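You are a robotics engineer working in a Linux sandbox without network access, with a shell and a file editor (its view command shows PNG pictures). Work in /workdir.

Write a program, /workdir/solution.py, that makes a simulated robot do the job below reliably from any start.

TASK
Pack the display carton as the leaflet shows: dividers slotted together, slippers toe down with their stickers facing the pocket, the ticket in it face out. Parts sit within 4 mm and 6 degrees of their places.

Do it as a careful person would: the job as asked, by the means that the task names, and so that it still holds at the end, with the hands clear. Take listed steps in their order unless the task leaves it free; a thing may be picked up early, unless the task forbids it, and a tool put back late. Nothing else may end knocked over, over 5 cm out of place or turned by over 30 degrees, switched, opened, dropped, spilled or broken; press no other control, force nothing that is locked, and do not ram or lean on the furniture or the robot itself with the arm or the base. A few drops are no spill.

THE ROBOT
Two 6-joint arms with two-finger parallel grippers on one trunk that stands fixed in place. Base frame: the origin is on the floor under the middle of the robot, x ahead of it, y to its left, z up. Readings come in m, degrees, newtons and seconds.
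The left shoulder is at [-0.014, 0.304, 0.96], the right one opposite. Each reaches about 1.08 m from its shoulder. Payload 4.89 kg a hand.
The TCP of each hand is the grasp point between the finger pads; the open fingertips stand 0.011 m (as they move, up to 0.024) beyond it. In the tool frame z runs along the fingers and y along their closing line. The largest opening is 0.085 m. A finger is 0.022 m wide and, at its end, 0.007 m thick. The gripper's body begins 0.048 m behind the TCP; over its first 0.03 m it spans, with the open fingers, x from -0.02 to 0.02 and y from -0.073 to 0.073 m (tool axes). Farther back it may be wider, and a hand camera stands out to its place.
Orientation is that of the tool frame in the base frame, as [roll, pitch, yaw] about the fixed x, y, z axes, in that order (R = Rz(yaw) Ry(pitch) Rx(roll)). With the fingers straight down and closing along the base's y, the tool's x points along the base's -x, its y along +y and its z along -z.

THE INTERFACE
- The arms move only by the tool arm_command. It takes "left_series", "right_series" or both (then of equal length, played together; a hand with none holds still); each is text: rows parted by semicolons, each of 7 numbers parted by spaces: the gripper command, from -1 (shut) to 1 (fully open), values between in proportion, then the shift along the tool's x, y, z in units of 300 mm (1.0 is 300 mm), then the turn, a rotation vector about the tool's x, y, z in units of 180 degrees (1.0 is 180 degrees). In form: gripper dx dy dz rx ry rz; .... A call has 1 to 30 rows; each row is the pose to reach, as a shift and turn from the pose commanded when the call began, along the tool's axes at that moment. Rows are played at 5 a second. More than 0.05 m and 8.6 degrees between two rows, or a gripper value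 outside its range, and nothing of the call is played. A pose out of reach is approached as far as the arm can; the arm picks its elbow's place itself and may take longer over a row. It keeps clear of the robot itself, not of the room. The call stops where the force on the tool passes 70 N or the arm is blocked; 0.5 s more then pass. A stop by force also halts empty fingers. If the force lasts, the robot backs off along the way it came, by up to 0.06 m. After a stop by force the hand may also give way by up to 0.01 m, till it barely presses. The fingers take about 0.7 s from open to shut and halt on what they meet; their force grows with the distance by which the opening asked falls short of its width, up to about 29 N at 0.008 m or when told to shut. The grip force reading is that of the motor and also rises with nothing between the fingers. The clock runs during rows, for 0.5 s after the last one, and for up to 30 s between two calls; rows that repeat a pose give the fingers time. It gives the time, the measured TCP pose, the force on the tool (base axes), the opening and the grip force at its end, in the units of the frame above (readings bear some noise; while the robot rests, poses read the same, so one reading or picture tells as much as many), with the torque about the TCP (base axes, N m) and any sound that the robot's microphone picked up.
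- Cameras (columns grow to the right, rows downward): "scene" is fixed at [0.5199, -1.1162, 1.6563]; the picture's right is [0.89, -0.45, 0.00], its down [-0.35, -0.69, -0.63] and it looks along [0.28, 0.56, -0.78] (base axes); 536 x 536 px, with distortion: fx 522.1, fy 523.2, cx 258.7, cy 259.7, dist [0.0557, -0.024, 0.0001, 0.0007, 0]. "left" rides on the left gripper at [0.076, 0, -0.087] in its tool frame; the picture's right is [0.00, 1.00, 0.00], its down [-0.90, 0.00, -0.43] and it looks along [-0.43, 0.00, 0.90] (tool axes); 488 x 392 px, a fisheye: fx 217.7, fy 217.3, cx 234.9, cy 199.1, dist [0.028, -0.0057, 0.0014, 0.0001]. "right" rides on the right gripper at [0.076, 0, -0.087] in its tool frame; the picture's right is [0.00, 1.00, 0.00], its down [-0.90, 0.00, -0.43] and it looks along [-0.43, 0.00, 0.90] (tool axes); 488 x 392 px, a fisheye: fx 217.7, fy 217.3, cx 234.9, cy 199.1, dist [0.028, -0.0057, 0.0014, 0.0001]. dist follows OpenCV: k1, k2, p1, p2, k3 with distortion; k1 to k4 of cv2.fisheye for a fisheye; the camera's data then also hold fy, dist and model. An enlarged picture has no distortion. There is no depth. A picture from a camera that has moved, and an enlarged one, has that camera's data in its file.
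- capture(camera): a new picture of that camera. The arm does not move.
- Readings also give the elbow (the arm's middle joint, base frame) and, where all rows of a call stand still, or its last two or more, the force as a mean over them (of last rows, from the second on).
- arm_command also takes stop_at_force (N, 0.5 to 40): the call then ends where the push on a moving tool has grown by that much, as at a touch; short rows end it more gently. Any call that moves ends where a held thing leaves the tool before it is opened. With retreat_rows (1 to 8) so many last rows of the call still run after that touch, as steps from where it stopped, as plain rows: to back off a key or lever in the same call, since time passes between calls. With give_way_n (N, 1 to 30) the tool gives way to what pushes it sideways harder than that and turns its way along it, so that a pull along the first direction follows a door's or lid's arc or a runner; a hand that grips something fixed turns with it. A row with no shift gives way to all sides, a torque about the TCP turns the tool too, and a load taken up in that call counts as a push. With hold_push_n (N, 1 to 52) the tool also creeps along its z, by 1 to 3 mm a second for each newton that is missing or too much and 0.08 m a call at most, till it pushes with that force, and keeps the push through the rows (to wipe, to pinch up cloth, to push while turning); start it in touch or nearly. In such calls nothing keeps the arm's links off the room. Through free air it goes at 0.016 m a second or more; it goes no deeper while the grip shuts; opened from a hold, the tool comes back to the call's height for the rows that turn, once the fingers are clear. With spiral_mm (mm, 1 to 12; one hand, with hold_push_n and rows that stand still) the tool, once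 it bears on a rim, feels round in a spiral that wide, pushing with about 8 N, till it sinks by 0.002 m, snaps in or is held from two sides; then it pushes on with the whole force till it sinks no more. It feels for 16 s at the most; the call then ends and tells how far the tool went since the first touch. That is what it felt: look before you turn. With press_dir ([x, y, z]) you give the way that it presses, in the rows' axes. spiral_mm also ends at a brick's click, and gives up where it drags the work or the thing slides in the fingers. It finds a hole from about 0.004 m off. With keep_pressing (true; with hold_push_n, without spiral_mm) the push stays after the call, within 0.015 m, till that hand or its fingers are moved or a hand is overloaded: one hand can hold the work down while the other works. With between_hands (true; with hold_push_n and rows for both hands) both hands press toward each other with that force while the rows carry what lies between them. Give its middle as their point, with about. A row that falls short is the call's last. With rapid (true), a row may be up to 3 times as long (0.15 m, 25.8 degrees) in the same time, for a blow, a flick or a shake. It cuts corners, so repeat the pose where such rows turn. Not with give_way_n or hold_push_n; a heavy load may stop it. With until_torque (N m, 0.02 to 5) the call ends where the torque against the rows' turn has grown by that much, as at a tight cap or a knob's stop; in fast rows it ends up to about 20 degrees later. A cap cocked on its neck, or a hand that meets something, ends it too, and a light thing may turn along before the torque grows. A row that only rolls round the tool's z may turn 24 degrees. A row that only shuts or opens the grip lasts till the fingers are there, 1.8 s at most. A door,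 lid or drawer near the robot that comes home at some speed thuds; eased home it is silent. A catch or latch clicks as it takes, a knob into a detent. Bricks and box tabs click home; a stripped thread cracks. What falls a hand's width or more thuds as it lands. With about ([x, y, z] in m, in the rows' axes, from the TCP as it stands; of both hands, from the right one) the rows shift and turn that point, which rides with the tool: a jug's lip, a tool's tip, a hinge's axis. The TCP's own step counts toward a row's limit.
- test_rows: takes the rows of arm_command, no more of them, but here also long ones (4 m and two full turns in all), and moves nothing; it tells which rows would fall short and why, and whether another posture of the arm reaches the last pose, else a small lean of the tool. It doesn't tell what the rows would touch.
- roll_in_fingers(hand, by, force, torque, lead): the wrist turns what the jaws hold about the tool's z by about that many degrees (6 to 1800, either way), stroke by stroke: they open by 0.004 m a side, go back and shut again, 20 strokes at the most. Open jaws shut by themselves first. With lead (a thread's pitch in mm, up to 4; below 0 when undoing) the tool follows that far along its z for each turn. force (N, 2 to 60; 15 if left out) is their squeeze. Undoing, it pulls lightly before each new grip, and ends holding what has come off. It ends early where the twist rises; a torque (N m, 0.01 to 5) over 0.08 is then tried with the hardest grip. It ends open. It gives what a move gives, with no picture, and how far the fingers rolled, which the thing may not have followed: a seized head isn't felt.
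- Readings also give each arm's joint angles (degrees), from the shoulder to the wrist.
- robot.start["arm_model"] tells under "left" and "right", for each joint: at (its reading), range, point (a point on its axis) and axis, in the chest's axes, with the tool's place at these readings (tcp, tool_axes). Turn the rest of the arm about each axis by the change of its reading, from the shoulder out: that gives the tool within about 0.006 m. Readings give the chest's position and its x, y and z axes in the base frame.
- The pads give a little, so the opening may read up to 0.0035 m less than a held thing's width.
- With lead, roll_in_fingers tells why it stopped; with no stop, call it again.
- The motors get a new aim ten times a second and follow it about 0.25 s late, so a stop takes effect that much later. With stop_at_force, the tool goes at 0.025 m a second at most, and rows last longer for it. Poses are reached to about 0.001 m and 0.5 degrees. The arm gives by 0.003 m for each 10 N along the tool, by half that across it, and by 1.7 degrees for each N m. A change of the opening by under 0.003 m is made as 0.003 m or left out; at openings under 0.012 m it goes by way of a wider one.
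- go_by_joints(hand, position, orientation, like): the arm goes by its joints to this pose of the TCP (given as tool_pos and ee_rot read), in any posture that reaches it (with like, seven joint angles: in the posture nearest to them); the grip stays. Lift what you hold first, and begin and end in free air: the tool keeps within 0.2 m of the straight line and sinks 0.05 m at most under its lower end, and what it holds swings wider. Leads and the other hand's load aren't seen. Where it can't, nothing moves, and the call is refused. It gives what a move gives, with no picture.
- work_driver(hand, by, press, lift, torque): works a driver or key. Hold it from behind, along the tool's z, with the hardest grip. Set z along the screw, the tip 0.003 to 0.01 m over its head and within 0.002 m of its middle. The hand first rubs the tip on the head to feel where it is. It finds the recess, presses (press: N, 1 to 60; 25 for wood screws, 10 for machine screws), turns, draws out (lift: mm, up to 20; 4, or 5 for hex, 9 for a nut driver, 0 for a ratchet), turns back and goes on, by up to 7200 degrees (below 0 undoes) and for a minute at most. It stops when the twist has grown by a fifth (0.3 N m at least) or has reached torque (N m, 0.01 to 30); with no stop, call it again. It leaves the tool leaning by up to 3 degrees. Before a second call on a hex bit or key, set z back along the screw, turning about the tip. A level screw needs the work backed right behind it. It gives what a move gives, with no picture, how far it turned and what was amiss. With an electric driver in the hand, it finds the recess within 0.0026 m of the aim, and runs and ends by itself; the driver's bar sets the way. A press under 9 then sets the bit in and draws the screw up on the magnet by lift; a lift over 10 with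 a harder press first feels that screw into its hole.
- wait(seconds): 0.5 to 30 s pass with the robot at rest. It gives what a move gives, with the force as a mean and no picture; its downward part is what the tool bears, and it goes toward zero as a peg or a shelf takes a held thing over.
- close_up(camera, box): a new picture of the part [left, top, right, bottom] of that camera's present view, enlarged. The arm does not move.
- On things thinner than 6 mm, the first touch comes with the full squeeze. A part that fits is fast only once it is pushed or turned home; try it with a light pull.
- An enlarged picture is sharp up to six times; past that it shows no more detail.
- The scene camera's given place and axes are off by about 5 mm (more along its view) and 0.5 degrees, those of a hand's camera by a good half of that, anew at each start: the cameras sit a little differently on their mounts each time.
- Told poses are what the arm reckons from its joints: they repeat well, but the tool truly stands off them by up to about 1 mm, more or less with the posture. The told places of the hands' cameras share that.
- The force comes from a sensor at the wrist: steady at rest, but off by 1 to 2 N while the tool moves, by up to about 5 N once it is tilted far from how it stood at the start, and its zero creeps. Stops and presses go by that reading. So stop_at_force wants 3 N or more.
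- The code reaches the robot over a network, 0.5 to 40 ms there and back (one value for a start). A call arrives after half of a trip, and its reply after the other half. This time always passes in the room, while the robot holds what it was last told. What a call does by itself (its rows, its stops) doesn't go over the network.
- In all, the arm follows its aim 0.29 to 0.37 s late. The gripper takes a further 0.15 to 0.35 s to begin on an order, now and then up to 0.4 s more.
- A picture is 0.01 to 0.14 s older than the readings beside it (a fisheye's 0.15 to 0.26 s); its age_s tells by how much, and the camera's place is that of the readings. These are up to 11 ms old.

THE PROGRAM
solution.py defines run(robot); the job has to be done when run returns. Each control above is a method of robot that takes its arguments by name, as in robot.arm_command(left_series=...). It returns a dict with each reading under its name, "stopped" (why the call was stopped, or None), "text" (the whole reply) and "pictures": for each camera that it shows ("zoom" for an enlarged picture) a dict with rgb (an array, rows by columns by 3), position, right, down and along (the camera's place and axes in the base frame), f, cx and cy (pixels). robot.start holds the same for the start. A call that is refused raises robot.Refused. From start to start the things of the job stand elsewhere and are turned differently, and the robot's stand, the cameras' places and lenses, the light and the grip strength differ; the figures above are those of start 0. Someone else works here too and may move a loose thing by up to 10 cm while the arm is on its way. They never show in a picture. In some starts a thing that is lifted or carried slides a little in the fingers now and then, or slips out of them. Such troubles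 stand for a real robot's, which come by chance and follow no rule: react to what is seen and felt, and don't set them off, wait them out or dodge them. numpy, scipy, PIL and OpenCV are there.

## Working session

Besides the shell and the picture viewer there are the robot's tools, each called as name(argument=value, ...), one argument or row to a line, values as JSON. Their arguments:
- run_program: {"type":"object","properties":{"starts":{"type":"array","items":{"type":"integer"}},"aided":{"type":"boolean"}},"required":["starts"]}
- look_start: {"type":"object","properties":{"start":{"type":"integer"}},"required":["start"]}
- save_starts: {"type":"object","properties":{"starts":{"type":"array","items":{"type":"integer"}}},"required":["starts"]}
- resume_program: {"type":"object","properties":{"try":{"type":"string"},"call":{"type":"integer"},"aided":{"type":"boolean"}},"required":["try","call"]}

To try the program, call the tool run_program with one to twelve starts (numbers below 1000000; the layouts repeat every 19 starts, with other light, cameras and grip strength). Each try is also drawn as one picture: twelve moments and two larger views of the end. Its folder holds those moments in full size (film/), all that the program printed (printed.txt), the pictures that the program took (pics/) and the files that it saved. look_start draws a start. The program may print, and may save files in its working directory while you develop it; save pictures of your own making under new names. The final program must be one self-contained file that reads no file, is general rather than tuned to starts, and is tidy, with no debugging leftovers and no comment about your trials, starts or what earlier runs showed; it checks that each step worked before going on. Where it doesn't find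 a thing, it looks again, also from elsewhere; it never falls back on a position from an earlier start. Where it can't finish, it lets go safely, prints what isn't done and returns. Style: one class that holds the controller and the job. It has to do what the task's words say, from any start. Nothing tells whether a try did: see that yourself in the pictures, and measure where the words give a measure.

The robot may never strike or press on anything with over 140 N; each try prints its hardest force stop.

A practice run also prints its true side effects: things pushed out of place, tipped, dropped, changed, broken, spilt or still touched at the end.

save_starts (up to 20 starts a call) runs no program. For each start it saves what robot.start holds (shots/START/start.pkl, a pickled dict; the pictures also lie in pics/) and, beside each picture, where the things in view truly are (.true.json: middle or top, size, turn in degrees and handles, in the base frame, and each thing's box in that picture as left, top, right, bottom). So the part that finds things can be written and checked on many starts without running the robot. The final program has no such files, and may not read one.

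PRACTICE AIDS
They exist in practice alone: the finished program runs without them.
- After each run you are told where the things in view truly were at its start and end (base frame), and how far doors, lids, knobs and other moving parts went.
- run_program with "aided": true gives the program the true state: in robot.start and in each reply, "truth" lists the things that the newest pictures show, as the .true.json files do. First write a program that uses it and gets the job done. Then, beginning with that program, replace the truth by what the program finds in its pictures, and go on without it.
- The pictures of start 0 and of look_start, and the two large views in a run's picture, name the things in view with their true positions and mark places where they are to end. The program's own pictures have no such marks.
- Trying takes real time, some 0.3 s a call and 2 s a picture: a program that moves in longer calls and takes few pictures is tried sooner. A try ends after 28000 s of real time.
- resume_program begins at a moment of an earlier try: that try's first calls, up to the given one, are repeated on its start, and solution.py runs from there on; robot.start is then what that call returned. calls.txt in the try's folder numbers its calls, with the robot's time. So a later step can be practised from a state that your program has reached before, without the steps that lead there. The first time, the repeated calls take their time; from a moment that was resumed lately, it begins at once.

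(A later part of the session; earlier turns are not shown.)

View /workdir/dev/a.png

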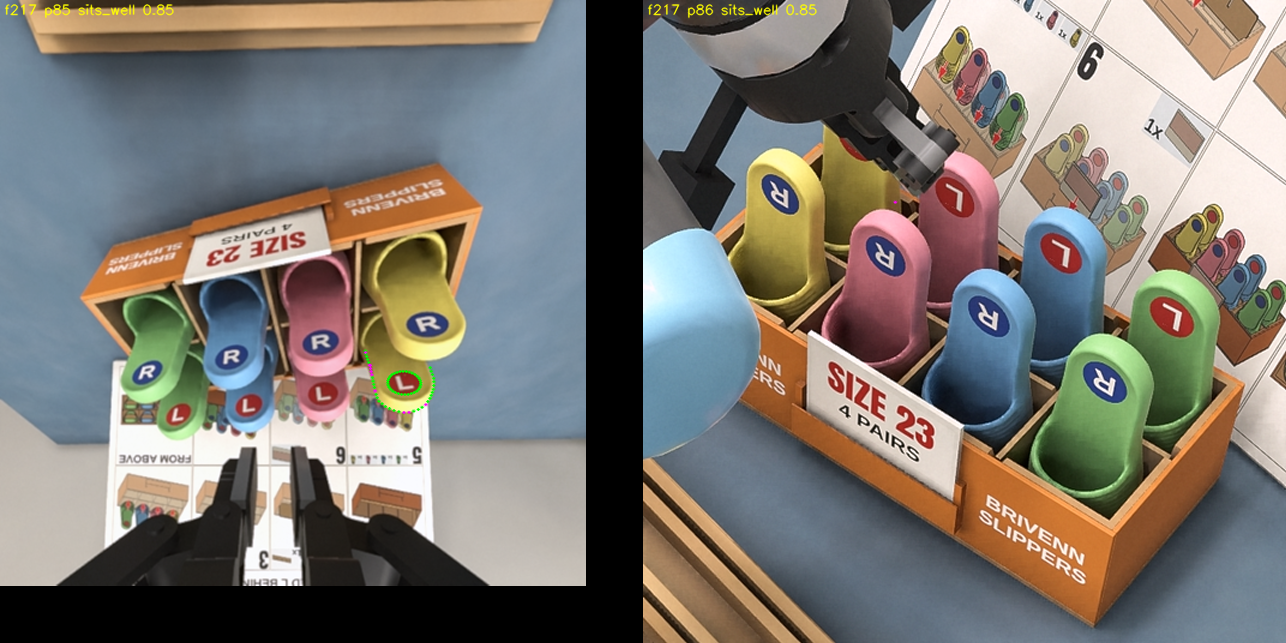

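```bash
cd /workdir && wc -l src/*.py dev/*.py
```

```text
     7 src/p0_head.py
    89 src/p1_geo.py
   139 src/p2_things.py
   260 src/p3_vision.py
   147 src/p4_arm.py
   562 src/p5_control.py
   126 dev/base.py
    72 dev/debug.py
    29 dev/e1.py
    51 dev/e2.py
    56 dev/e3.py
    60 dev/e4.py
    22 dev/e5.py
    23 dev/e6.py
     9 dev/ed.py
    19 dev/extra.py
    14 dev/j.py
     2 dev/lib.py
    15 dev/mont.py
    13 dev/ms.py
    14 dev/off.py
    30 dev/plan.py
     5 dev/q.py
    12 dev/show.py
    20 dev/sum.py
    14 dev/t1.py
    20 dev/t2.py
    27 dev/t3.py
    11 dev/t4.py
    18 dev/t5.py
    11 dev/t6.py
    30 dev/tools.py
    14 dev/tr.py
     4 dev/v1.py
    16 dev/v2.py
    39 dev/v3.py
    20 dev/v4.py
  2020 total
```

```bash
cd /workdir && cat src/p5_control.py | head -420
```

```text
# ---------------------------------------------------------------- controller and job

ON_BENCH = pose((0, 0, BENCH))
WORK_AREA = np.array([(0.55, -1.0), (1.2, 0.16)])
WIDE, FOR_HEEL, FOR_CARD, SHUT = 0.085, 0.062, 0.022, 0.0
LEVEL_SPREAD = (0.007, 0.007, 0.0005, 0, 0, 4)
TOE_SHIFT, TOE_LEAN, FLOOR_GAP = -0.0014, 3.6, 0.0005
TRIES = 6


class Setback(Exception):
    """A step did not work; the job looks again and retries."""


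class Packer:
    def __init__(self, robot):
        self.robot, self.reading = robot, dict(robot.start)
        self.arms = {side: read_arm(robot.start, side) for side in ("left", "right")}
        self.asked = {side: WIDE for side in self.arms}
        self.lenses = robot.start["pictures"]
        self.mounts = {camera: np.eye(4) for camera in self.lenses}
        self.gains = {}
        self.overview = []
        self.carton = self.rack = self.leaflet = None
        self.loose = {}     # part: pose in the room
        self.packed = {}    # part: pose in the carton
        self.held = {}      # part: pose in the right hand
        self.seats = {}     # card: its pose in the rack

    # ------------------------------------------------------------ moving

    def tool(self, side="right"):
        return pose(self.reading[side + "_tool_pos"], turn("xyz", self.reading[side + "_ee_rot"]))

    def opening(self, side="right"):
        return self.reading[side + "_opening"]

    def joint_places(self, side):
        return forward(self.arms[side], np.array(self.reading[side + "_joint angles"])[MOVING_JOINTS])[1]

    def play(self, poses, side="right", **options):
        """Plays tool poses as rows. Gives the reason for a stop, or None."""
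        origin = self.tool(side)
        for first in range(0, len(poses), 30):
            steps = [inverse(origin) @ goal for goal in poses[first:first + 30]]
            rows = [np.r_[2 * self.asked[side] / WIDE - 1, step[:3, 3] / 0.3, to_vector(step[:3, :3]) / np.pi]
                    for step in steps]
            series = "; ".join(" ".join(f"{number:.6f}" for number in row) for row in rows)
            self.reading.update(self.robot.arm_command(**{side + "_series": series}, **options))
            if self.reading["stopped"]:
                return self.reading["stopped"]
            origin = origin @ steps[-1]
        return None

    def line(self, *goals, side="right", pace=0.03, **options):
        """Moves straight from goal to goal. Gives the reason for a stop, or None."""
        poses = [self.tool(side)]
        for goal in goals:
            count = int(np.max(apart(poses[-1], goal) / (pace, 6))) + 1
            poses += [blend(poses[-1], goal, share / count) for share in [*range(1, count), count - 0.25, count]]
        return self.play(poses[1:] + poses[-1:], side, **options)

    def lower(self, *goals):
        """Feels its way down from goal to goal, going on after a touch or two. Tells whether it arrived."""
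        for _ in range(3):
            ahead = [goal for goal in goals[:-1] if goal[2, 3] < self.tool()[2, 3]]
            self.line(*ahead, goals[-1], stop_at_force=4)
            if near(self.tool(), goals[-1], 0.0035, 3):
                return True
        return False

    def grip(self, opening, side="right"):
        self.asked[side] = opening
        if self.play([self.tool(side)], side):
            self.play([self.tool(side)] * 4, side)

    def obstacles(self, *without):
        """All that is known to stand in the way, as boxes, less the named things."""
        things = {"bench": [(np.eye(4), (0.55, -1.2, 0), (1.5, 1.5, BENCH))],
                  "unseen": [(ON_BENCH, (0.6, WORK_AREA[1, 1] + 0.1, 0), (1.5, 1.5, 0.15))]}
        if self.leaflet is not None:
            things["leaflet"] = [(self.leaflet @ pose(R=turn("x", -LEAFLET_LEAN)), (-LEAFLET_HALF_WIDTH, -0.003, 0),
                                  (LEAFLET_HALF_WIDTH, 0.1, LEAFLET_LENGTH))]
        if self.rack is not None:
            things["rack"] = [(self.rack, RACK * (-1, -1, 0), RACK),
                              (self.rack, (-0.141, -0.057, 0), (0.141, 0.057, RACK_RAILS))]
        if self.carton is not None:
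            things["carton"] = carton_boxes(self.carton)
            things.update({part: body_boxes(part, self.carton @ T) for part, T in self.packed.items()})
        things.update({part: body_boxes(part, T) for part, T in self.loose.items()})
        return [box for name, boxes in things.items() if name not in without for box in boxes]

    def screens(self, *without):
        """The boxes that may hide the named things. What lies deep in the carton counts as hidden."""
        boxes = self.obstacles("bench", "leaflet", *without)
        boxes += [box for part, T in self.held.items() for box in body_boxes(part, self.tool() @ T)]
        if "carton" not in without:
            boxes.append((self.carton, CARTON * (-1, -1, 0), CARTON - (0, 0, 0.007)))
        return boxes

    def room_for(self, tools, opening, boxes, side="right"):
        """The least gap that hand and arm keep to the boxes at these poses; -1 if one is out of reach."""
        balls = []
        for tool in tools:
            joints = joints_for(self.arms[side], tool)
            if joints is None:
                return -1
            balls += [moved_balls(tool, hand_balls(opening)), link_balls(forward(self.arms[side], joints)[1])]
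        return clearance(np.vstack(balls), boxes)

    def travel(self, goal, side="right"):
        """Goes to a pose by the joints, lifting the arm as little as keeps it clear."""
        arm, boxes = self.arms[side], self.obstacles()
        start, end = joints_for(arm, self.tool(side), 0), joints_for(arm, goal, 0.5)
        if start is None or end is None:
            raise Setback("a pose is out of reach")
        loads = [moved_balls(T, body_balls(part)) for part, T in self.held.items() if side == "right"]
        hand = np.vstack([hand_balls(self.opening(side)), hand_balls(self.asked[side]), *loads])
        shoulder = np.eye(6)[1]
        for first, last in sorted(itertools.product((0, 3, 6, 10, 15, 24), repeat=2), key=sum):
            stops = [start, start - first * shoulder, end - last * shoulder, end]
            rows = [forward(arm, start)] + [row for a, b in itertools.pairwise(stops) if np.any(a != b)
                                            for row in joint_rows(arm, a, b)]
            gaps = clearance(np.array([np.vstack([moved_balls(T, hand), link_balls(p)]) for T, p in rows]), boxes)
            way = np.cumsum([0] + [apart(a, b) @ (1, 0.001) for (a, _), (b, _) in itertools.pairwise(rows)])
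            needed = np.minimum(gaps[0] + 0.15 * way, gaps[-1] + 0.15 * (way[-1] - way)).clip(max=0.028) - 0.006
            if np.all(gaps >= needed):
                break
        else:
            raise Setback("there is no free way")
        stopped = self.play([T for T, _ in rows[1:]] + [goal], side)
        if stopped or not near(self.tool(side), goal, 0.006, 3):
            raise Setback(f"the arm did not arrive ({stopped})")

    # ------------------------------------------------------------ looking

    def picture(self, points, camera="right"):
        """An enlarged picture of the part of a camera's view that holds the points."""
        lens = self.lenses[camera]
        eye = told_pose(lens) if camera == "scene" else self.tool(camera) @ HAND_CAMERA
        box = box_around(lens, apply(inverse(eye @ self.mounts[camera]), points))
        shot = self.robot.close_up(camera=camera, box=box)["pictures"]["zoom"]
        rgb = shot["rgb"].astype(np.float32) / 255
        if camera not in self.gains:
            self.gains[camera] = white_balance(rgb)
        hands = hand_boxes(self.tool(), self.opening()) + hand_boxes(self.tool("left"), self.opening("left"))
        hands += [(pose(ball[:3]), -ball[3], ball[3]) for ball in link_balls(self.joint_places("right"))]
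        return {"camera": camera, "rgb": rgb * self.gains[camera], "pose": told_pose(shot) @ self.mounts[camera],
                "f": shot["f"], "centre": np.array([shot["cx"], shot["cy"]]), "hands": hands, "maps": {}}

    def face(self, points, distance, spin, lean):
        """Takes the hand camera to where it sees the points."""
        target = points.mean(0)
        outward = heading(target - self.arms["right"]["points"][0])
        for more, farther in itertools.product((0, 10, 20, 30, 40), (0, 0.05, 0.1)):
            tool = viewpoint(target, pointing(spin + outward, lean + more, outward), distance + farther)
            if self.room_for([tool], WIDE, self.obstacles()) > 0.025:
                return self.travel(tool)
        raise Setback("there is no place to look from")

    def view(self, points, distance, spin=0, lean=0):
        self.face(points, distance, spin, lean)
        return self.picture(points)

    def survey(self):
        """Pictures of the whole work area, each time from somewhat different places."""
        shift = 0.04 * np.sin(self.reading["t"]) if self.overview else 0
        self.overview = [self.view(corners((0.58, y - 0.2, BENCH), (1.1, y + 0.2, BENCH)), 0.46, spin, 5)
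                         for y, spin in ((-0.72 + shift, 20), (-0.42 + shift, 0), (-0.12 + shift, -20))]

    def best_match(self, name, model, guesses, pictures, least):
        fits = [fit(model, T, pictures, LEVEL_SPREAD, 0.014) for T in guesses[:10]]
        T, quality, _ = max(fits, key=lambda result: result[1], default=(None, 0, None))
        if quality < least:
            raise Setback(f"the {name} is not found")
        return raised(T, BENCH - T[2, 3])

    def carton_points(self):
        return apply(self.carton, corners(-CARTON * (1, 1, 0) - (0.015, 0.015, 0), CARTON + 0.015))

    def find_carton(self):
        model = carton_model(pocket=False)
        guesses = search(model[0], [ON_BENCH], self.overview, *WORK_AREA, range(-178, 0, 8))
        self.carton = self.best_match("carton", model, guesses, self.overview, 0.5)
        front = self.view(self.carton_points(), 0.25, 0, 28)
        self.carton = self.best_match("carton", model, [self.carton], [front], 0.5)
        lettering = [(side * x, -CARTON[1], z) for side in (-1, 1)
                     for x in np.linspace(0.07, 0.125, 30) for z in np.linspace(0.034, 0.058, 12)]
        if colour_share(front, "orange", apply(self.carton, lettering)) > 0.8:
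            self.carton = self.carton @ pose(R=turn("z", 180))
        return front

    def follow_carton(self, pictures):
        """Updates the carton's pose from pictures in which it should be about where it was."""
        dividers = [part for part in self.packed if part[0] in ("long", "short")]
        model = carton_model() + [moved_model(PLACES[part], card_top_model(part[0]))[0] for part in dividers]
        screens = self.screens("carton", *dividers)
        T, quality, _ = fit(model, self.carton, pictures, (0.003, 0.003, 0.0003, 0, 0, 1.5), 0.008, screens)
        if quality < 0.55:
            raise Setback("the carton is not where it was")
        self.carton = raised(T, (BENCH - T[2, 3]) / 2)

    def calibrate(self, camera, pictures, spread, reach, play):
        self.carton, quality, correction = fit(carton_model(), self.carton, pictures, spread, reach,
                                               camera=camera, play=play)
        if quality < 0.6:
            raise Setback(f"the {camera} camera's views of the carton do not agree")
        self.mounts[camera] = self.mounts[camera] @ correction
        return correction

    def find_cards(self):
        """Reads which card stands in which seat of the rack."""
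        points = apply(self.rack, corners((-0.155, -0.06, 0.04), (0.155, 0.06, 0.09)))
        pictures = [self.view(points, 0.25, -90), self.view(points, 0.24, 0, 18)]
        missing = [part for part in PLACES if part[0] in CARDS and part not in self.packed]
        height, spread = CARDS["long"][2], (0.005, 0.002, 0.0005, 0, 0, 1)
        middle = [{"rims": rim(level_rectangle(0.016, 0.0015, height), 0.002), "colour": "light", "tolerance": 0.0002}]
        for y in RACK_SLOTS:
            row = fit(card_top_model("long"), self.rack @ pose((0, y, RACK[2] + height)), pictures, spread, 0.008)[0]
            unbroken = fit(middle, row, pictures, (0, 0.0001, 0, 0, 0, 0), 0.002)[1] > 0.53
            for x in (0,) if unbroken else (RACK_SEAT, -RACK_SEAT):
                face = apply(row, corners((x - 0.04, 0, height - 0.006), (x + 0.04, 0, height)))
                kind = "long" if unbroken else "short" if colour_share(pictures[1], "card", face) > 0.5 else "ticket"
                seat = self.rack @ pose((x, y, RACK[2] + CARDS[kind][2]))
                T, quality, _ = fit(card_top_model(kind), seat, pictures, spread, 0.008)
                part = next((part for part in missing if part[0] == kind), None)
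                if part and quality > 0.55:
                    self.loose[part] = self.seats[part] = T
                    missing.remove(part)

    def find_slippers(self):
        screens = self.screens()
        for part in PLACES:
            if part[0] not in CARDS and part not in self.packed and part not in self.loose:
                model = slipper_model(*part)
                guesses = search(model[0], [raised(ON_BENCH, SLIPPER[2])], self.overview, *WORK_AREA)
                fits = [fit(model, T, self.overview, LEVEL_SPREAD, 0.014, screens) for T in guesses[:12]]
                for T, quality, _ in sorted(fits, key=lambda result: -result[1]):
                    if quality > 0.7 and read_sticker(T, self.overview, screens) == part[0]:
                        self.loose[part] = T
                        break

    def set_up(self):
        """Finds all things, and how the cameras sit on their mounts."""
        self.travel(pose((0.45, 0.5, 1.1), DOWN), "left")
        scene = self.picture(corners((*WORK_AREA[0], BENCH), (*WORK_AREA[1], BENCH + 0.15)), "scene")
        guesses = search(leaflet_model()[0], [ON_BENCH], [scene], *WORK_AREA, range(-122, -57, 4), 0.01)
        self.leaflet = self.best_match("leaflet", leaflet_model(), guesses, [scene], 0.35)
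        self.survey()
        pictures = [self.find_carton()] + [self.view(self.carton_points(), 0.3, spin, 15) for spin in (70, -70)]
        correction = self.calibrate("right", pictures, (0.005, 0.005, 0, 0, 0, 2), 0.008, (0.003,) * 3 + (0.3,) * 3)
        for picture in self.overview:
            picture["pose"] = picture["pose"] @ correction
        guesses = search(rack_model()[0], [ON_BENCH], self.overview, *WORK_AREA, range(-178, 0, 8))
        guesses = [T for T in guesses if apart(T, self.carton)[0] > 0.12]
        self.rack = self.best_match("rack", rack_model(), guesses, self.overview, 0.5)
        self.find_cards()
        pictures = [self.picture(self.carton_points(), "scene")]
        scene["pose"] = scene["pose"] @ self.calibrate("scene", pictures, (0,) * 6, 0.035, (0.006,) * 3 + (0.5,) * 3)
        self.leaflet = self.best_match("leaflet", leaflet_model(), [self.leaflet], [scene, *self.overview], 0.3)
        self.find_slippers()

    # ------------------------------------------------------------ taking

    def close_on(self, part, tool, least, most):
        """Moves in on a loose part, shuts the fingers and checks that they hold something of its width."""
        if self.line(tool, stop_at_force=8) and not near(self.tool(), tool, 0.004, 3):
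            raise Setback("the fingers met something on their way in")
        self.grip(SHUT)
        T = self.loose.pop(part)
        if not least < self.opening() < most:
            raise Setback("the fingers did not get hold of it")
        self.held[part] = inverse(tool) @ T

    def take_card(self, part):
        kind, T = part[0], self.loose[part]
        place = self.carton @ PLACES[part]
        along, over = {"long": (0.02, 0), "short": (0.025, 0), "ticket": (0, 0.009)}[kind]
        grasps = [pose(R=turn("z", spin)) @ pose((-along, 0, CARDS[kind][2] + over), pointing(0, slant))
                  for slant in (0, 10, 20, -10, -20) for spin in (0, 180)]
        boxes = self.obstacles("carton", part, *self.packed)
        grasp = next((G for G in grasps if self.room_for([raised(at @ G, up) for at in (T, place) for up in (0, 0.1)],
                                                         FOR_CARD, boxes) > 0.003), None)
        if grasp is None:
            raise Setback("there is no way to grip it")
        self.asked["right"] = FOR_CARD
        self.travel(raised(T @ grasp, 0.05))
        self.close_on(part, T @ grasp, 0.001, 0.006)
        self.lift(part)

    def packing_grasp(self, part, T, choices=None):
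        """A heel grasp by which a slipper lying so can be put into its cell, or None."""
        place, boxes = self.carton @ PLACES[part], self.obstacles(part)
        for slant, skew in list(itertools.product((45, 52, 38, 60, 31, 70), (0, 3, -3, 6, -6, 9, -9)))[:choices]:
            grasp = heel_grasp(slant, skew)
            way = [backed(T @ grasp, distance) for distance in (0, 0.035, 0.07)]
            if near(T, place, 0.012, 12) or self.room_for(way, FOR_HEEL, boxes) > 0.002:
                tool = place @ grasp
                if self.room_for([tool, backed(tool, 0.07), raised(tool, 0.17)], 0.03, boxes) > 0.002:
                    return grasp
        return None

    def approach_slipper(self, part, grasp, opening):
        """Goes before a slipper and looks whether it still lies as it did."""
        T, self.asked["right"] = self.loose[part], opening
        self.travel(backed(T @ grasp, 0.07))
        picture = self.picture(apply(T, corners(-SLIPPER - 0.01, SLIPPER + 0.01)))
        seen, quality, _ = fit(slipper_model(*part), T, [picture], LEVEL_SPREAD, 0.012, self.screens(part))
        if quality < 0.65:
            del self.loose[part]
            raise Setback("it is not where it was")
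        self.loose[part] = seen
        return near(seen, T, 0.006, 3)

    def free_spots(self):
        """Points with bare bench, or only slippers, all round them."""
        ring = np.array([turn("z", a) @ (r, 0, 0) for a in range(0, 360, 12) for r in (0.02, 0.045, 0.065, 0.085)])
        spots = np.array([(x, y, BENCH) for x in np.arange(0.66, 0.93, 0.03) for y in np.arange(-0.84, 0.02, 0.03)])
        points = spots[:, None] + ring
        bare = [in_view(p, project(p, points)) * sample(colour_map(p, colour), project(p, points))
                for p in self.overview for colour in ("bench", *SLIPPER_COLOURS)]
        return spots[np.mean(np.max(bare, axis=0) > 0.5, axis=1) > 0.92]

    def spot_for(self, part, T, grasps):
        """Where, near T and with which grasp, to let a slipper go so that its heel can then be gripped."""
        others, chances = self.obstacles(part, "bench"), [(let_go_pose(part, grasp), grasp) for grasp in grasps]
        spots = [pose(spot, turn("z", yaw)) for spot in self.free_spots() for yaw in range(-180, 1, 20) if grasps]
        for spot in sorted(spots, key=lambda spot: apart(T, spot) @ (1, 0.0005)):
            lying = raised(spot, SLIPPER[2])
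            if (clearance(moved_balls(lying, body_balls(part)), others) > 0.02
                    and self.packing_grasp(part, lying, 1) is not None):
                for above, grasp in chances:
                    tool = spot @ above @ grasp
                    if self.room_for([tool, backed(tool, 0.07), raised(tool, 0.04)], WIDE, others) > 0.008:
                        return spot @ above, grasp
        raise Setback("there is no way to grip it")

    def lay_down(self, part, T, opening):
        tool = T @ inverse(self.held[part])
        self.travel(raised(tool, 0.04))
        self.line(raised(tool, 0.001), stop_at_force=5)
        self.release(opening)
        self.loose[part] = T
        self.line(backed(self.tool(), 0.07))

    def lift(self, part):
        inside = np.all(np.abs(apply(inverse(self.carton), self.tool()[:3, 3]))[:2] < CARTON[:2] + 0.02)
        if self.line(raised(self.tool(), 0.105 if inside or part[0] in CARDS else 0.04), pace=0.02):
            raise Setback("it did not come up")

    def open_grasps(self, part):
        """The surest of the grasps for which there is room round a loose slipper."""
        T, boxes = self.loose[part], self.obstacles(part)
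        itself = body_boxes(part, np.eye(4))
        return list(itertools.islice((
            G for G in any_grasps(T) if self.room_for([T @ G], 0.035, boxes) > 0.001
            and self.room_for([T @ G, backed(T @ G, 0.07), raised(T @ G, 0.04)], WIDE, boxes) > 0.002
            and clearance(moved_balls(G, hand_balls(WIDE)), itself) > -0.002), 80))

    def relay_slipper(self, part):
        """Lays a slipper down anew, so that its heel can be gripped."""
        target, grasp = self.spot_for(part, self.loose[part], self.open_grasps(part))
        if self.approach_slipper(part, grasp, WIDE):
            self.close_on(part, self.loose[part] @ grasp, 0.004, 0.066)
            self.lift(part)
            self.lay_down(part, target, WIDE)

    def take_slipper(self, part):
        for _ in range(5):
            grasp = self.packing_grasp(part, self.loose[part])
            if grasp is None:
                self.relay_slipper(part)
            elif self.approach_slipper(part, grasp, FOR_HEEL):
                self.close_on(part, self.loose[part] @ grasp, 0.018, 0.048)
                self.held[part] = self.held[part] @ pose((0, 0.003, -0.001))
                self.lift(part)
                return
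        raise Setback("its heel cannot be gripped")

    # ------------------------------------------------------------ putting in

    def release(self, opening):
        self.grip(opening)
        self.held.clear()

    def round_place(self, part):
        """Points round the opening by which a part goes into its place."""
        x, y, _ = PLACES[part][:3, 3]
        half = CARTON[0] + 0.01 if part[0] == "long" else 0.08
        return apply(self.carton, corners((x - half, -0.07, 0.05), (x + half, 0.07, CARTON[2])))

    def measure_held(self, part):
        """Next to its place: measures how the part sits in the fingers, and where the carton is."""
        T, half = self.tool() @ self.held[part], CARDS.get(part[0], SLIPPER) + 0.012
        points, opening = apply(T, corners(-half, half)), self.round_place(part)
        pictures = [self.picture(np.vstack([points, opening]), "scene"), self.picture(opening)]
        if part[0] in CARDS:
            model, spread = card_model(part[0]), (0.004, 0.0005, 0.005, 0.5, 3, 0.5)
        else:
            pictures.append(self.picture(points))
            model, spread = slipper_model(*part, self.opening() / HEEL_WIDTH), (0.001, 0.004, 0.004, 3, 2, 3, 0.03)
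        fits = []
        for swing in (0, 10, -10, 20, -20, 30, -30, 40, -40):
            guess = self.tool() @ pose(R=turn("y", swing)) @ self.held[part]
            fits.append(fit(model, guess, pictures, spread, 0.018, about=inverse(self.held[part])[:3, 3]))
            if fits[-1][1] > 0.8:
                break
        T, quality, _ = max(fits, key=lambda result: result[1])
        if quality < 0.6:
            raise Setback("it does not sit in the fingers as it should")
        self.held[part] = inverse(self.tool()) @ T
        self.follow_carton(pictures[:2])

    def way_in(self, part):
        """A part's poses in the carton's frame: where it is measured, and from there into its place."""
        place = PLACES[part]
        if part[0] in CARDS:
            entry = 0.049 if part[0] == "ticket" else 0.089
            return [raised(place, height) for height in (0.103, entry + 0.012, entry, -0.001)]
```

```bash
cd /workdir && sed -n 420,570p src/p5_control.py; cat src/p0_head.py src/p1_geo.py src/p2_things.py
```

```text
            return [raised(place, height) for height in (0.103, entry + 0.012, entry, -0.001)]
        # A slipper's toe is off its middle, so it leans on the wall at its little toe. With the toe set
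        # toward that wall, it comes to rest upright in the middle of the cell.
        side = LITTLE_TOE[part[0]]
        place = pose((side * TOE_SHIFT, 0, FLOOR_GAP)) @ place @ pose(R=turn("z", side * TOE_LEAN))
        over = 0.18 if ("right", part[1]) in self.packed else 0.11
        return [pose((0, y, z)) @ place for y, z in (
            (-0.11 - place[1, 3], over), (-0.004, over), (-0.004, 0.084), (-0.003, 0.045), (0, 0.02), (0, 0))]

    def put_in(self, part):
        """Lowers the held part into its place and lets go."""
        station, *way = self.way_in(part)
        opening = {"long": FOR_CARD, "short": FOR_CARD, "ticket": 0.015}.get(part[0], FOR_HEEL)
        for _ in range(2):
            self.travel(self.carton @ station @ inverse(self.held[part]))
            self.measure_held(part)
            tools = [self.carton @ T @ inverse(self.held[part]) for T in way]
            if self.room_for(tools, self.opening(), self.obstacles()) < -0.002:
                raise Setback("it has shifted too far in the fingers")
            if self.line(*tools[:2]):
                raise Setback("it was lost over the carton")
            if self.lower(*tools[2:]):
                self.release(opening)
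                self.packed[part] = PLACES[part]
                self.line(backed(self.tool(), 0.04), raised(backed(self.tool(), 0.06), 0.05))
                return
            if not self.still_holding() or self.line(tools[0]):
                break
        raise Setback("it did not go all the way in")

    def sits_well(self, part, pictures):
        """Measures a packed part. One that is not in its place counts as loose again, or as lost."""
        place = guess = self.carton @ PLACES[part]
        about = (0, 0, 0)
        if part[0] in ("long", "short"):
            model, spread = card_top_model(part[0]), (0.001, 0.001, 0.003, 0, 1, 0.5)
        elif part[0] == "ticket":
            model, spread = card_model("ticket"), (0.002, 0.002, 0.003, 3, 1, 1)
        else:
            model, spread = slipper_model(*part), (0.001, 0.001, 0.001, 2, 2, 3)
            guess, about = place @ pose((-0.0015 * LITTLE_TOE[part[0]], 0, 0)), (0, 0.036, 0)
        seen, quality, _ = fit(model, guess, pictures, spread, 0.012, self.screens(part), about)
        del self.packed[part]
        if quality > 0.45 and near(seen, place, 0.0035, 5.2):
            self.packed[part] = inverse(self.carton) @ seen
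        elif quality > 0.45:
            self.loose[part] = seen
        return part in self.packed

    def inspect(self):
        """Checks that the slippers and the ticket packed so far still sit well."""
        whole, *halves = (apply(self.carton, corners((left, -0.075, 0.05), (right, 0.07, 0.155)))
                          for left, right in ((-0.15, 0.15), (-0.15, 0), (0, 0.15)))
        self.face(whole, 0.33, 0, 30)
        pictures = [self.picture(whole, "scene"), *map(self.picture, halves)]
        self.follow_carton(pictures)
        for part in [part for part in self.packed if part[0] not in ("long", "short")]:
            self.sits_well(part, pictures)

    def pack_part(self, part):
        if part not in self.loose:
            raise Setback("it is not found")
        if part[0] in CARDS:
            self.take_card(part)
        else:
            self.take_slipper(part)
        self.put_in(part)
        half = CARDS.get(part[0], SLIPPER) + 0.01
        points = np.vstack([self.round_place(part), apply(self.carton @ PLACES[part], corners(-half, half))])
        pictures = [self.picture(points), self.picture(points, "scene")]
        self.follow_carton(pictures)
        self.sits_well(part, pictures)

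    # ------------------------------------------------------------ the whole job

    def still_holding(self):
        if self.held:
            self.play([self.tool()] * 6)
            if self.opening() < 0.001:
                self.held.clear()
        return bool(self.held)

    def empty_hand(self):
        """Draws the hand back from the work, and lays down what it still holds."""
        if self.still_holding():
            self.line(raised(self.tool(), max(BENCH + 0.26 - self.tool()[2, 3], 0)), pace=0.02)
            (part, T), = self.held.items()
            if part[0] in CARDS:
                self.lay_down(part, self.seats[part], FOR_CARD)
            else:
                self.lay_down(part, self.spot_for(part, self.tool() @ T, [inverse(T)])[0], WIDE)
        elif self.room_for([self.tool()], self.opening(), self.obstacles()) < 0.03:
            self.grip(min(self.opening() + FOR_CARD, WIDE))
            self.line(backed(self.tool(), 0.04), raised(backed(self.tool(), 0.06), 0.05))

    def recover(self):
        """After a setback: frees the hand, and looks for everything anew."""
        self.empty_hand()
        self.asked["right"] = WIDE
        self.survey()
        try:
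            self.follow_carton(self.overview)
        except Setback:
            self.find_carton()
        self.loose = {part: T for part, T in self.loose.items() if near(T, self.carton @ PLACES[part], 0.03, 20)}
        if any(part[0] in CARDS and part not in self.packed for part in PLACES):
            self.find_cards()
        self.find_slippers()

    def pack(self):
        """Packs the parts in the leaflet's order. Nothing else goes in while a divider is missing."""
        tries, unsure = dict.fromkeys(PLACES, 0), False
        while True:
            missing = [part for part in PLACES if part not in self.packed
                       and (tries[part] < TRIES or part[0] in ("long", "short"))]
            step = [part for part in missing if part[0] == missing[0][0]]
            part = min(step, key=lambda part: tries[part] // 2, default=None)
            if part is None or tries[part] == TRIES:
                return
            tries[part] += 1
            try:
                if unsure:
                    self.recover()
                self.pack_part(part)
                if step == [part] and part[0] in ("left", "right", "ticket"):
                    self.inspect()
                unsure = False
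            except (Setback, self.robot.Refused) as setback:
                print(f"{' '.join(part)}: {setback}")
                unsure = True

    def work(self):
        self.set_up()
        self.pack()
        self.empty_hand()
        self.asked["right"] = WIDE
        self.travel(pose((0.5, -0.45, 1.1), DOWN))
        missing = [" ".join(part) for part in PLACES if part not in self.packed]
        print("Not packed: " + ", ".join(missing) if missing else "The carton is packed.")


def run(robot):
    Packer(robot).work()
import itertools

import cv2
import numpy as np
from scipy import ndimage
from scipy.spatial.transform import Rotation


# ---------------------------------------------------------------- geometry

def unit(v):
    v = np.asarray(v, float)
    return v / (np.linalg.norm(v, axis=-1, keepdims=True) + 1e-12)


def turn(axes, degrees):
    return Rotation.from_euler(axes, degrees, degrees=True).as_matrix()


def from_vector(v):
    return cv2.Rodrigues(np.array(v, float))[0]


def to_vector(R):
    return Rotation.from_matrix(R).as_rotvec()


def pose(p=(0, 0, 0), R=np.eye(3)):
    T = np.eye(4)
    T[:3, :3], T[:3, 3] = R, p
    return T


def frame(p, axes):
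    """The pose at p whose axes come nearest to the three given ones."""
    u, _, vt = np.linalg.svd(np.transpose(axes))
    return pose(p, u @ vt)


def inverse(T):
    return pose(-T[:3, :3].T @ T[:3, 3], T[:3, :3].T)


def apply(T, points):
    return np.asarray(points, float) @ T[:3, :3].T + T[:3, 3]


def raised(T, height):
    return pose((0, 0, height)) @ T


def backed(tool, distance):
    return tool @ pose((0, 0, -distance))


def nudge(x):
    """The pose for a shift (m) and a rotation vector (degrees)."""
    return pose(x[:3], from_vector(np.radians(x[3:6])))


def pivot(point, axis, degrees):
    R = from_vector(np.radians(degrees) * np.asarray(axis))
    return pose(point - R @ point, R)


def blend(A, B, share):
    swing = from_vector(share * to_vector(A[:3, :3].T @ B[:3, :3]))
    return pose(A[:3, 3] + share * (B[:3, 3] - A[:3, 3]), A[:3, :3] @ swing)


def apart(A, B):
    """Distance (m) and angle (degrees) between two poses."""
    cosine = (np.sum(A[:3, :3] * B[:3, :3]) - 1) / 2
    return np.array([np.linalg.norm(A[:3, 3] - B[:3, 3]), np.degrees(np.arccos(np.clip(cosine, -1, 1)))])


def near(A, B, distance, degrees):
    return bool(np.all(apart(A, B) < (distance, degrees)))


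def heading(v):
    return np.degrees(np.arctan2(v[1], v[0]))


def angle_about(axis, a, b):
    """The turn about the axis that takes direction a to direction b."""
    return np.degrees(np.arctan2(np.linalg.det([axis, a, b]), a @ b - (a @ axis) * (b @ axis)))


def corners(low, high):
    return np.array(list(itertools.product(*zip(low, high))), float)


def ramp(x, zero, one):
    return np.clip((x - zero) / (one - zero), 0, 1)


# ---------------------------------------------------------------- the things
# Carton, rack, leaflet: origin on the bench, x to the right and y to the back of someone facing them.
# Cards: origin in the middle, x along, z up, print toward -y.
# Slippers: origin in the middle, y to the toe, z from the sole to the strap.

BENCH = 0.74
CARTON = np.array([0.1435, 0.0635, 0.085])
CARTON_FLOOR, CELL_PITCH = 0.004, 0.069
POCKET = np.array([(-0.0555, -0.0715, 0.017), (0.0555, -0.0635, 0.044)])
RACK = np.array([0.150, 0.063, 0.008])
RACK_SLOTS, RACK_SEAT, RACK_RAILS = (0.045, 0.0, -0.045), 0.077, 0.03
LEAFLET_HALF_WIDTH, LEAFLET_LENGTH, LEAFLET_LEAN = 0.21, 0.297, 28
CARDS = {"long": np.array([0.1395, 0.0015, 0.038]), "short": np.array([0.0595, 0.0015, 0.038]),
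         "ticket": np.array([0.05, 0.0015, 0.041])}
SLIPPER = np.array([0.031, 0.0755, 0.026])
HEEL_WIDTH = 0.05
STICKER, STICKER_RADIUS = np.array([0, -0.0508, -0.0115]), 0.0128
SLIPPER_COLOURS = ("yellow", "pink", "blue", "green")
# Sections of a left slipper in mm: y, left and right edge, and for the strap its height.
SOLE = [(-73.9, -2.7, 2.1), (-71.9, -8.8, 8.8), (-67.8, -15.1, 15.2), (-59.8, -20.8, 20.7), (-50.2, -22.2, 22.5),
        (-19.9, -23.6, 21.9), (0, -26.3, 24.6), (20, -27.9, 30.5), (35, -28.9, 31.7), (43, -27.6, 30.9),
        (52, -22.1, 29.6), (61, -13.9, 26.5), (68.1, -4.4, 22.6), (72.3, 3.6, 16.3), (73.5, 7.9, 11.7)]
STRAP = [(-0.7, -27.5, 27.5, 51.9), (36.7, -30.7, 31.9, 42.8), (48.8, -25.1, 31.4, 39.1)]
# Where a slipper can be held (y, z) and along which of its axes the fingers then close, the surest first.
HOLDS = [(0.022, -0.002, 0), (0.024, 0.013, 1), (-0.045, -0.008, 0), (0.022, -0.003, 2), (-0.045, -0.016, 2)]
TOE_DOWN = np.array([(-1.0, 0, 0), (0, 0, -1), (0, -1, 0)])
LITTLE_TOE = {"left": 1, "right": -1}  # its side in the carton

# The parts in the leaflet's order, each with its place in the carton.
PLACES = {("long", "divider"): pose((0, 0, CARTON_FLOOR + CARDS["long"][2]))}
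PLACES.update({("short", f"divider {k + 2}"): pose((k * CELL_PITCH, 0, CARTON_FLOOR + CARDS["short"][2]), turn("z", 90))
               for k in (-1, 0, 1)})
PLACES.update({(foot, SLIPPER_COLOURS[k]): pose(((k - 1.5) * CELL_PITCH, row, CARTON_FLOOR + SLIPPER[1]), TOE_DOWN)
               for foot, row, order in (("left", 0.029, (3, 2, 1, 0)), ("right", -0.029, (0, 1, 2, 3)))
               for k in order})
PLACES["ticket", "card"] = pose((0, -0.0667, 0.02 + CARDS["ticket"][2]))


def rim(polygon, spacing=0.005):
    """Samples round a flat face (anticlockwise): point, direction, outward direction, face normal."""
    polygon = np.asarray(polygon, float)
    sides = np.roll(polygon, -1, 0) - polygon
    facing, rows = unit(np.cross(polygon, sides).sum(0)), []
    for start, side in zip(polygon, sides):
        count = max(2, round(np.linalg.norm(side) / spacing))
        rows += [(start + side * (k + 0.5) / count, unit(side), np.cross(unit(side), facing), facing)
                 for k in range(count)]
    return np.array(rows)


def level_rectangle(x, y, z):
    return [(-x, -y, z), (x, -y, z), (x, y, z), (-x, y, z)]


def sticker_ring(share=1.0):
    angles = np.linspace(0, 2 * np.pi, 16, endpoint=False)
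    return STICKER + share * STICKER_RADIUS * np.c_[np.cos(angles), np.sin(angles), 0 * angles]


# A model is a list of parts: the outline of convex "solids" or the "rims" of faces, with the "colour"
# on the inner side of these edges (None for any) and how true to shape they are (m).

def carton_model(pocket=True):
    inner = rim(level_rectangle(*(CARTON - (0.003, 0.003, 0))), 0.008)
    inner[:, 2] *= -1
    solids = [corners(CARTON * (-1, -1, 0), CARTON)] + [corners(*POCKET)] * pocket
    return [{"solids": solids, "colour": "card", "tolerance": 0.0002},
            {"rims": inner, "colour": "vivid", "tolerance": 0.0002}]


def rack_model():
    return [{"solids": [corners(RACK * (-1, -1, 0), RACK)], "colour": "card", "tolerance": 0.0005}]


def leaflet_model():
    sheet = corners((-LEAFLET_HALF_WIDTH, 0, 0), (LEAFLET_HALF_WIDTH, 0.002, LEAFLET_LENGTH))
    return [{"solids": [sheet @ turn("x", LEAFLET_LEAN)], "colour": "white", "tolerance": 0.002}]


def card_model(kind, colour=None):
    half = CARDS[kind]
    cuts = [(0, 0, 0)] if kind == "ticket" else [(0.003, 0, 0), (0, 0, 0.005)]
    outline = {"solids": [np.vstack([corners(cut - half, half - cut) for cut in cuts])],
               "colour": colour, "tolerance": 0.0003}
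    slots = {"rims": np.array([((k * CELL_PITCH + side * 0.0048, y, half[2]), (0, 1, 0), (-side, 0, 0), (0, 0, 1))
                               for k in (-1, 0, 1) for side in (-1, 1) for y in np.linspace(-0.001, 0.001, 6)]),
             "colour": "light", "tolerance": 0.0002}
    return [outline, slots] if kind == "long" else [outline]


def card_top_model(kind):
    return [{"rims": rim(level_rectangle(*(CARDS[kind] - (0 if kind == "ticket" else 0.002, 0, 0))), 0.008),
             "colour": "light", "tolerance": 0.0004}]


def slipper_model(foot, colour, squash=1.0):
    sole = [[(x, y, z) for x in (left, right) for z in (4, 16.3)] for y, left, right in SOLE]
    arc = np.linspace(0, np.pi, 13)
    strap = [np.c_[(left + right + (right - left) * np.cos(arc)) / 2, y + 0 * arc, 15 + (top - 15) * np.sin(arc)]
             for y, left, right, top in STRAP]
    stretch = np.array([squash if foot == "left" else -squash, 1, 1]) / 1000
    solids = [(np.vstack(piece) - (0.75, 0, 26)) * stretch for piece in (sole[:6], sole[5:7], sole[6:], strap)]
    sticker = sticker_ring(1.015) * (squash, 1, 1) - stretch * (0.75, 0, 0)
    return [{"solids": solids, "colour": colour, "tolerance": 0.0004},
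            {"rims": rim(sticker), "colour": None, "tolerance": 0.0003}]


def moved_model(T, model):
    """The same model, told in another frame."""
    return [{**part, "solids": [apply(T, solid) for solid in part["solids"]]} if "solids" in part else
            {**part, "rims": part["rims"] @ T[:3, :3].T + np.outer((1, 0, 0, 0), T[:3, 3])} for part in model]


def carton_boxes(T):
    low, high = CARTON * (-1, -1, 0), CARTON
    walls = [(low, (high[0], low[1] + 0.007, high[2])), (low, (low[0] + 0.007, *high[1:])),
             ((low[0], high[1] - 0.007, 0), high), ((high[0] - 0.007, *low[1:]), high)]
    return [(T, *box) for box in (*walls, POCKET)]


def body_boxes(part, T):
    """A part at its pose as boxes (pose, low, high)."""
    if part[0] in CARDS:
        return [(T, -CARDS[part[0]], CARDS[part[0]])]
    return [(T, np.array(low), np.array(high)) for low, high in (
        ((-0.015, -0.074, -0.026), (0.015, 0, -0.009)), ((-0.0225, -0.064, -0.026), (0.0225, 0.074, -0.009)),
        ((-0.031, 0, -0.026), (0.031, 0.055, 0.008)), ((-0.02, 0, 0), (0.02, 0.048, 0.026)))]


def body_balls(part):
    """A part as balls (x, y, z, radius) in its own frame."""
    if part[0] in CARDS:
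        x, _, z = CARDS[part[0]] - 0.003
        return np.array([(a, 0, b, 0.003) for a in np.linspace(-x, x, 9) for b in (-z, 0, z)])
    sole = [(x, y, -0.017, 0.009) for y, half in ((-0.066, 0), (-0.05, 0.014), (-0.02, 0.014), (0.04, 0.022),
                                                  (0.066, 0.01)) for x in (-half, half)]
    return np.array([*sole, (0, 0.012, 0, 0.026), (0, 0.036, -0.004, 0.022)])
```

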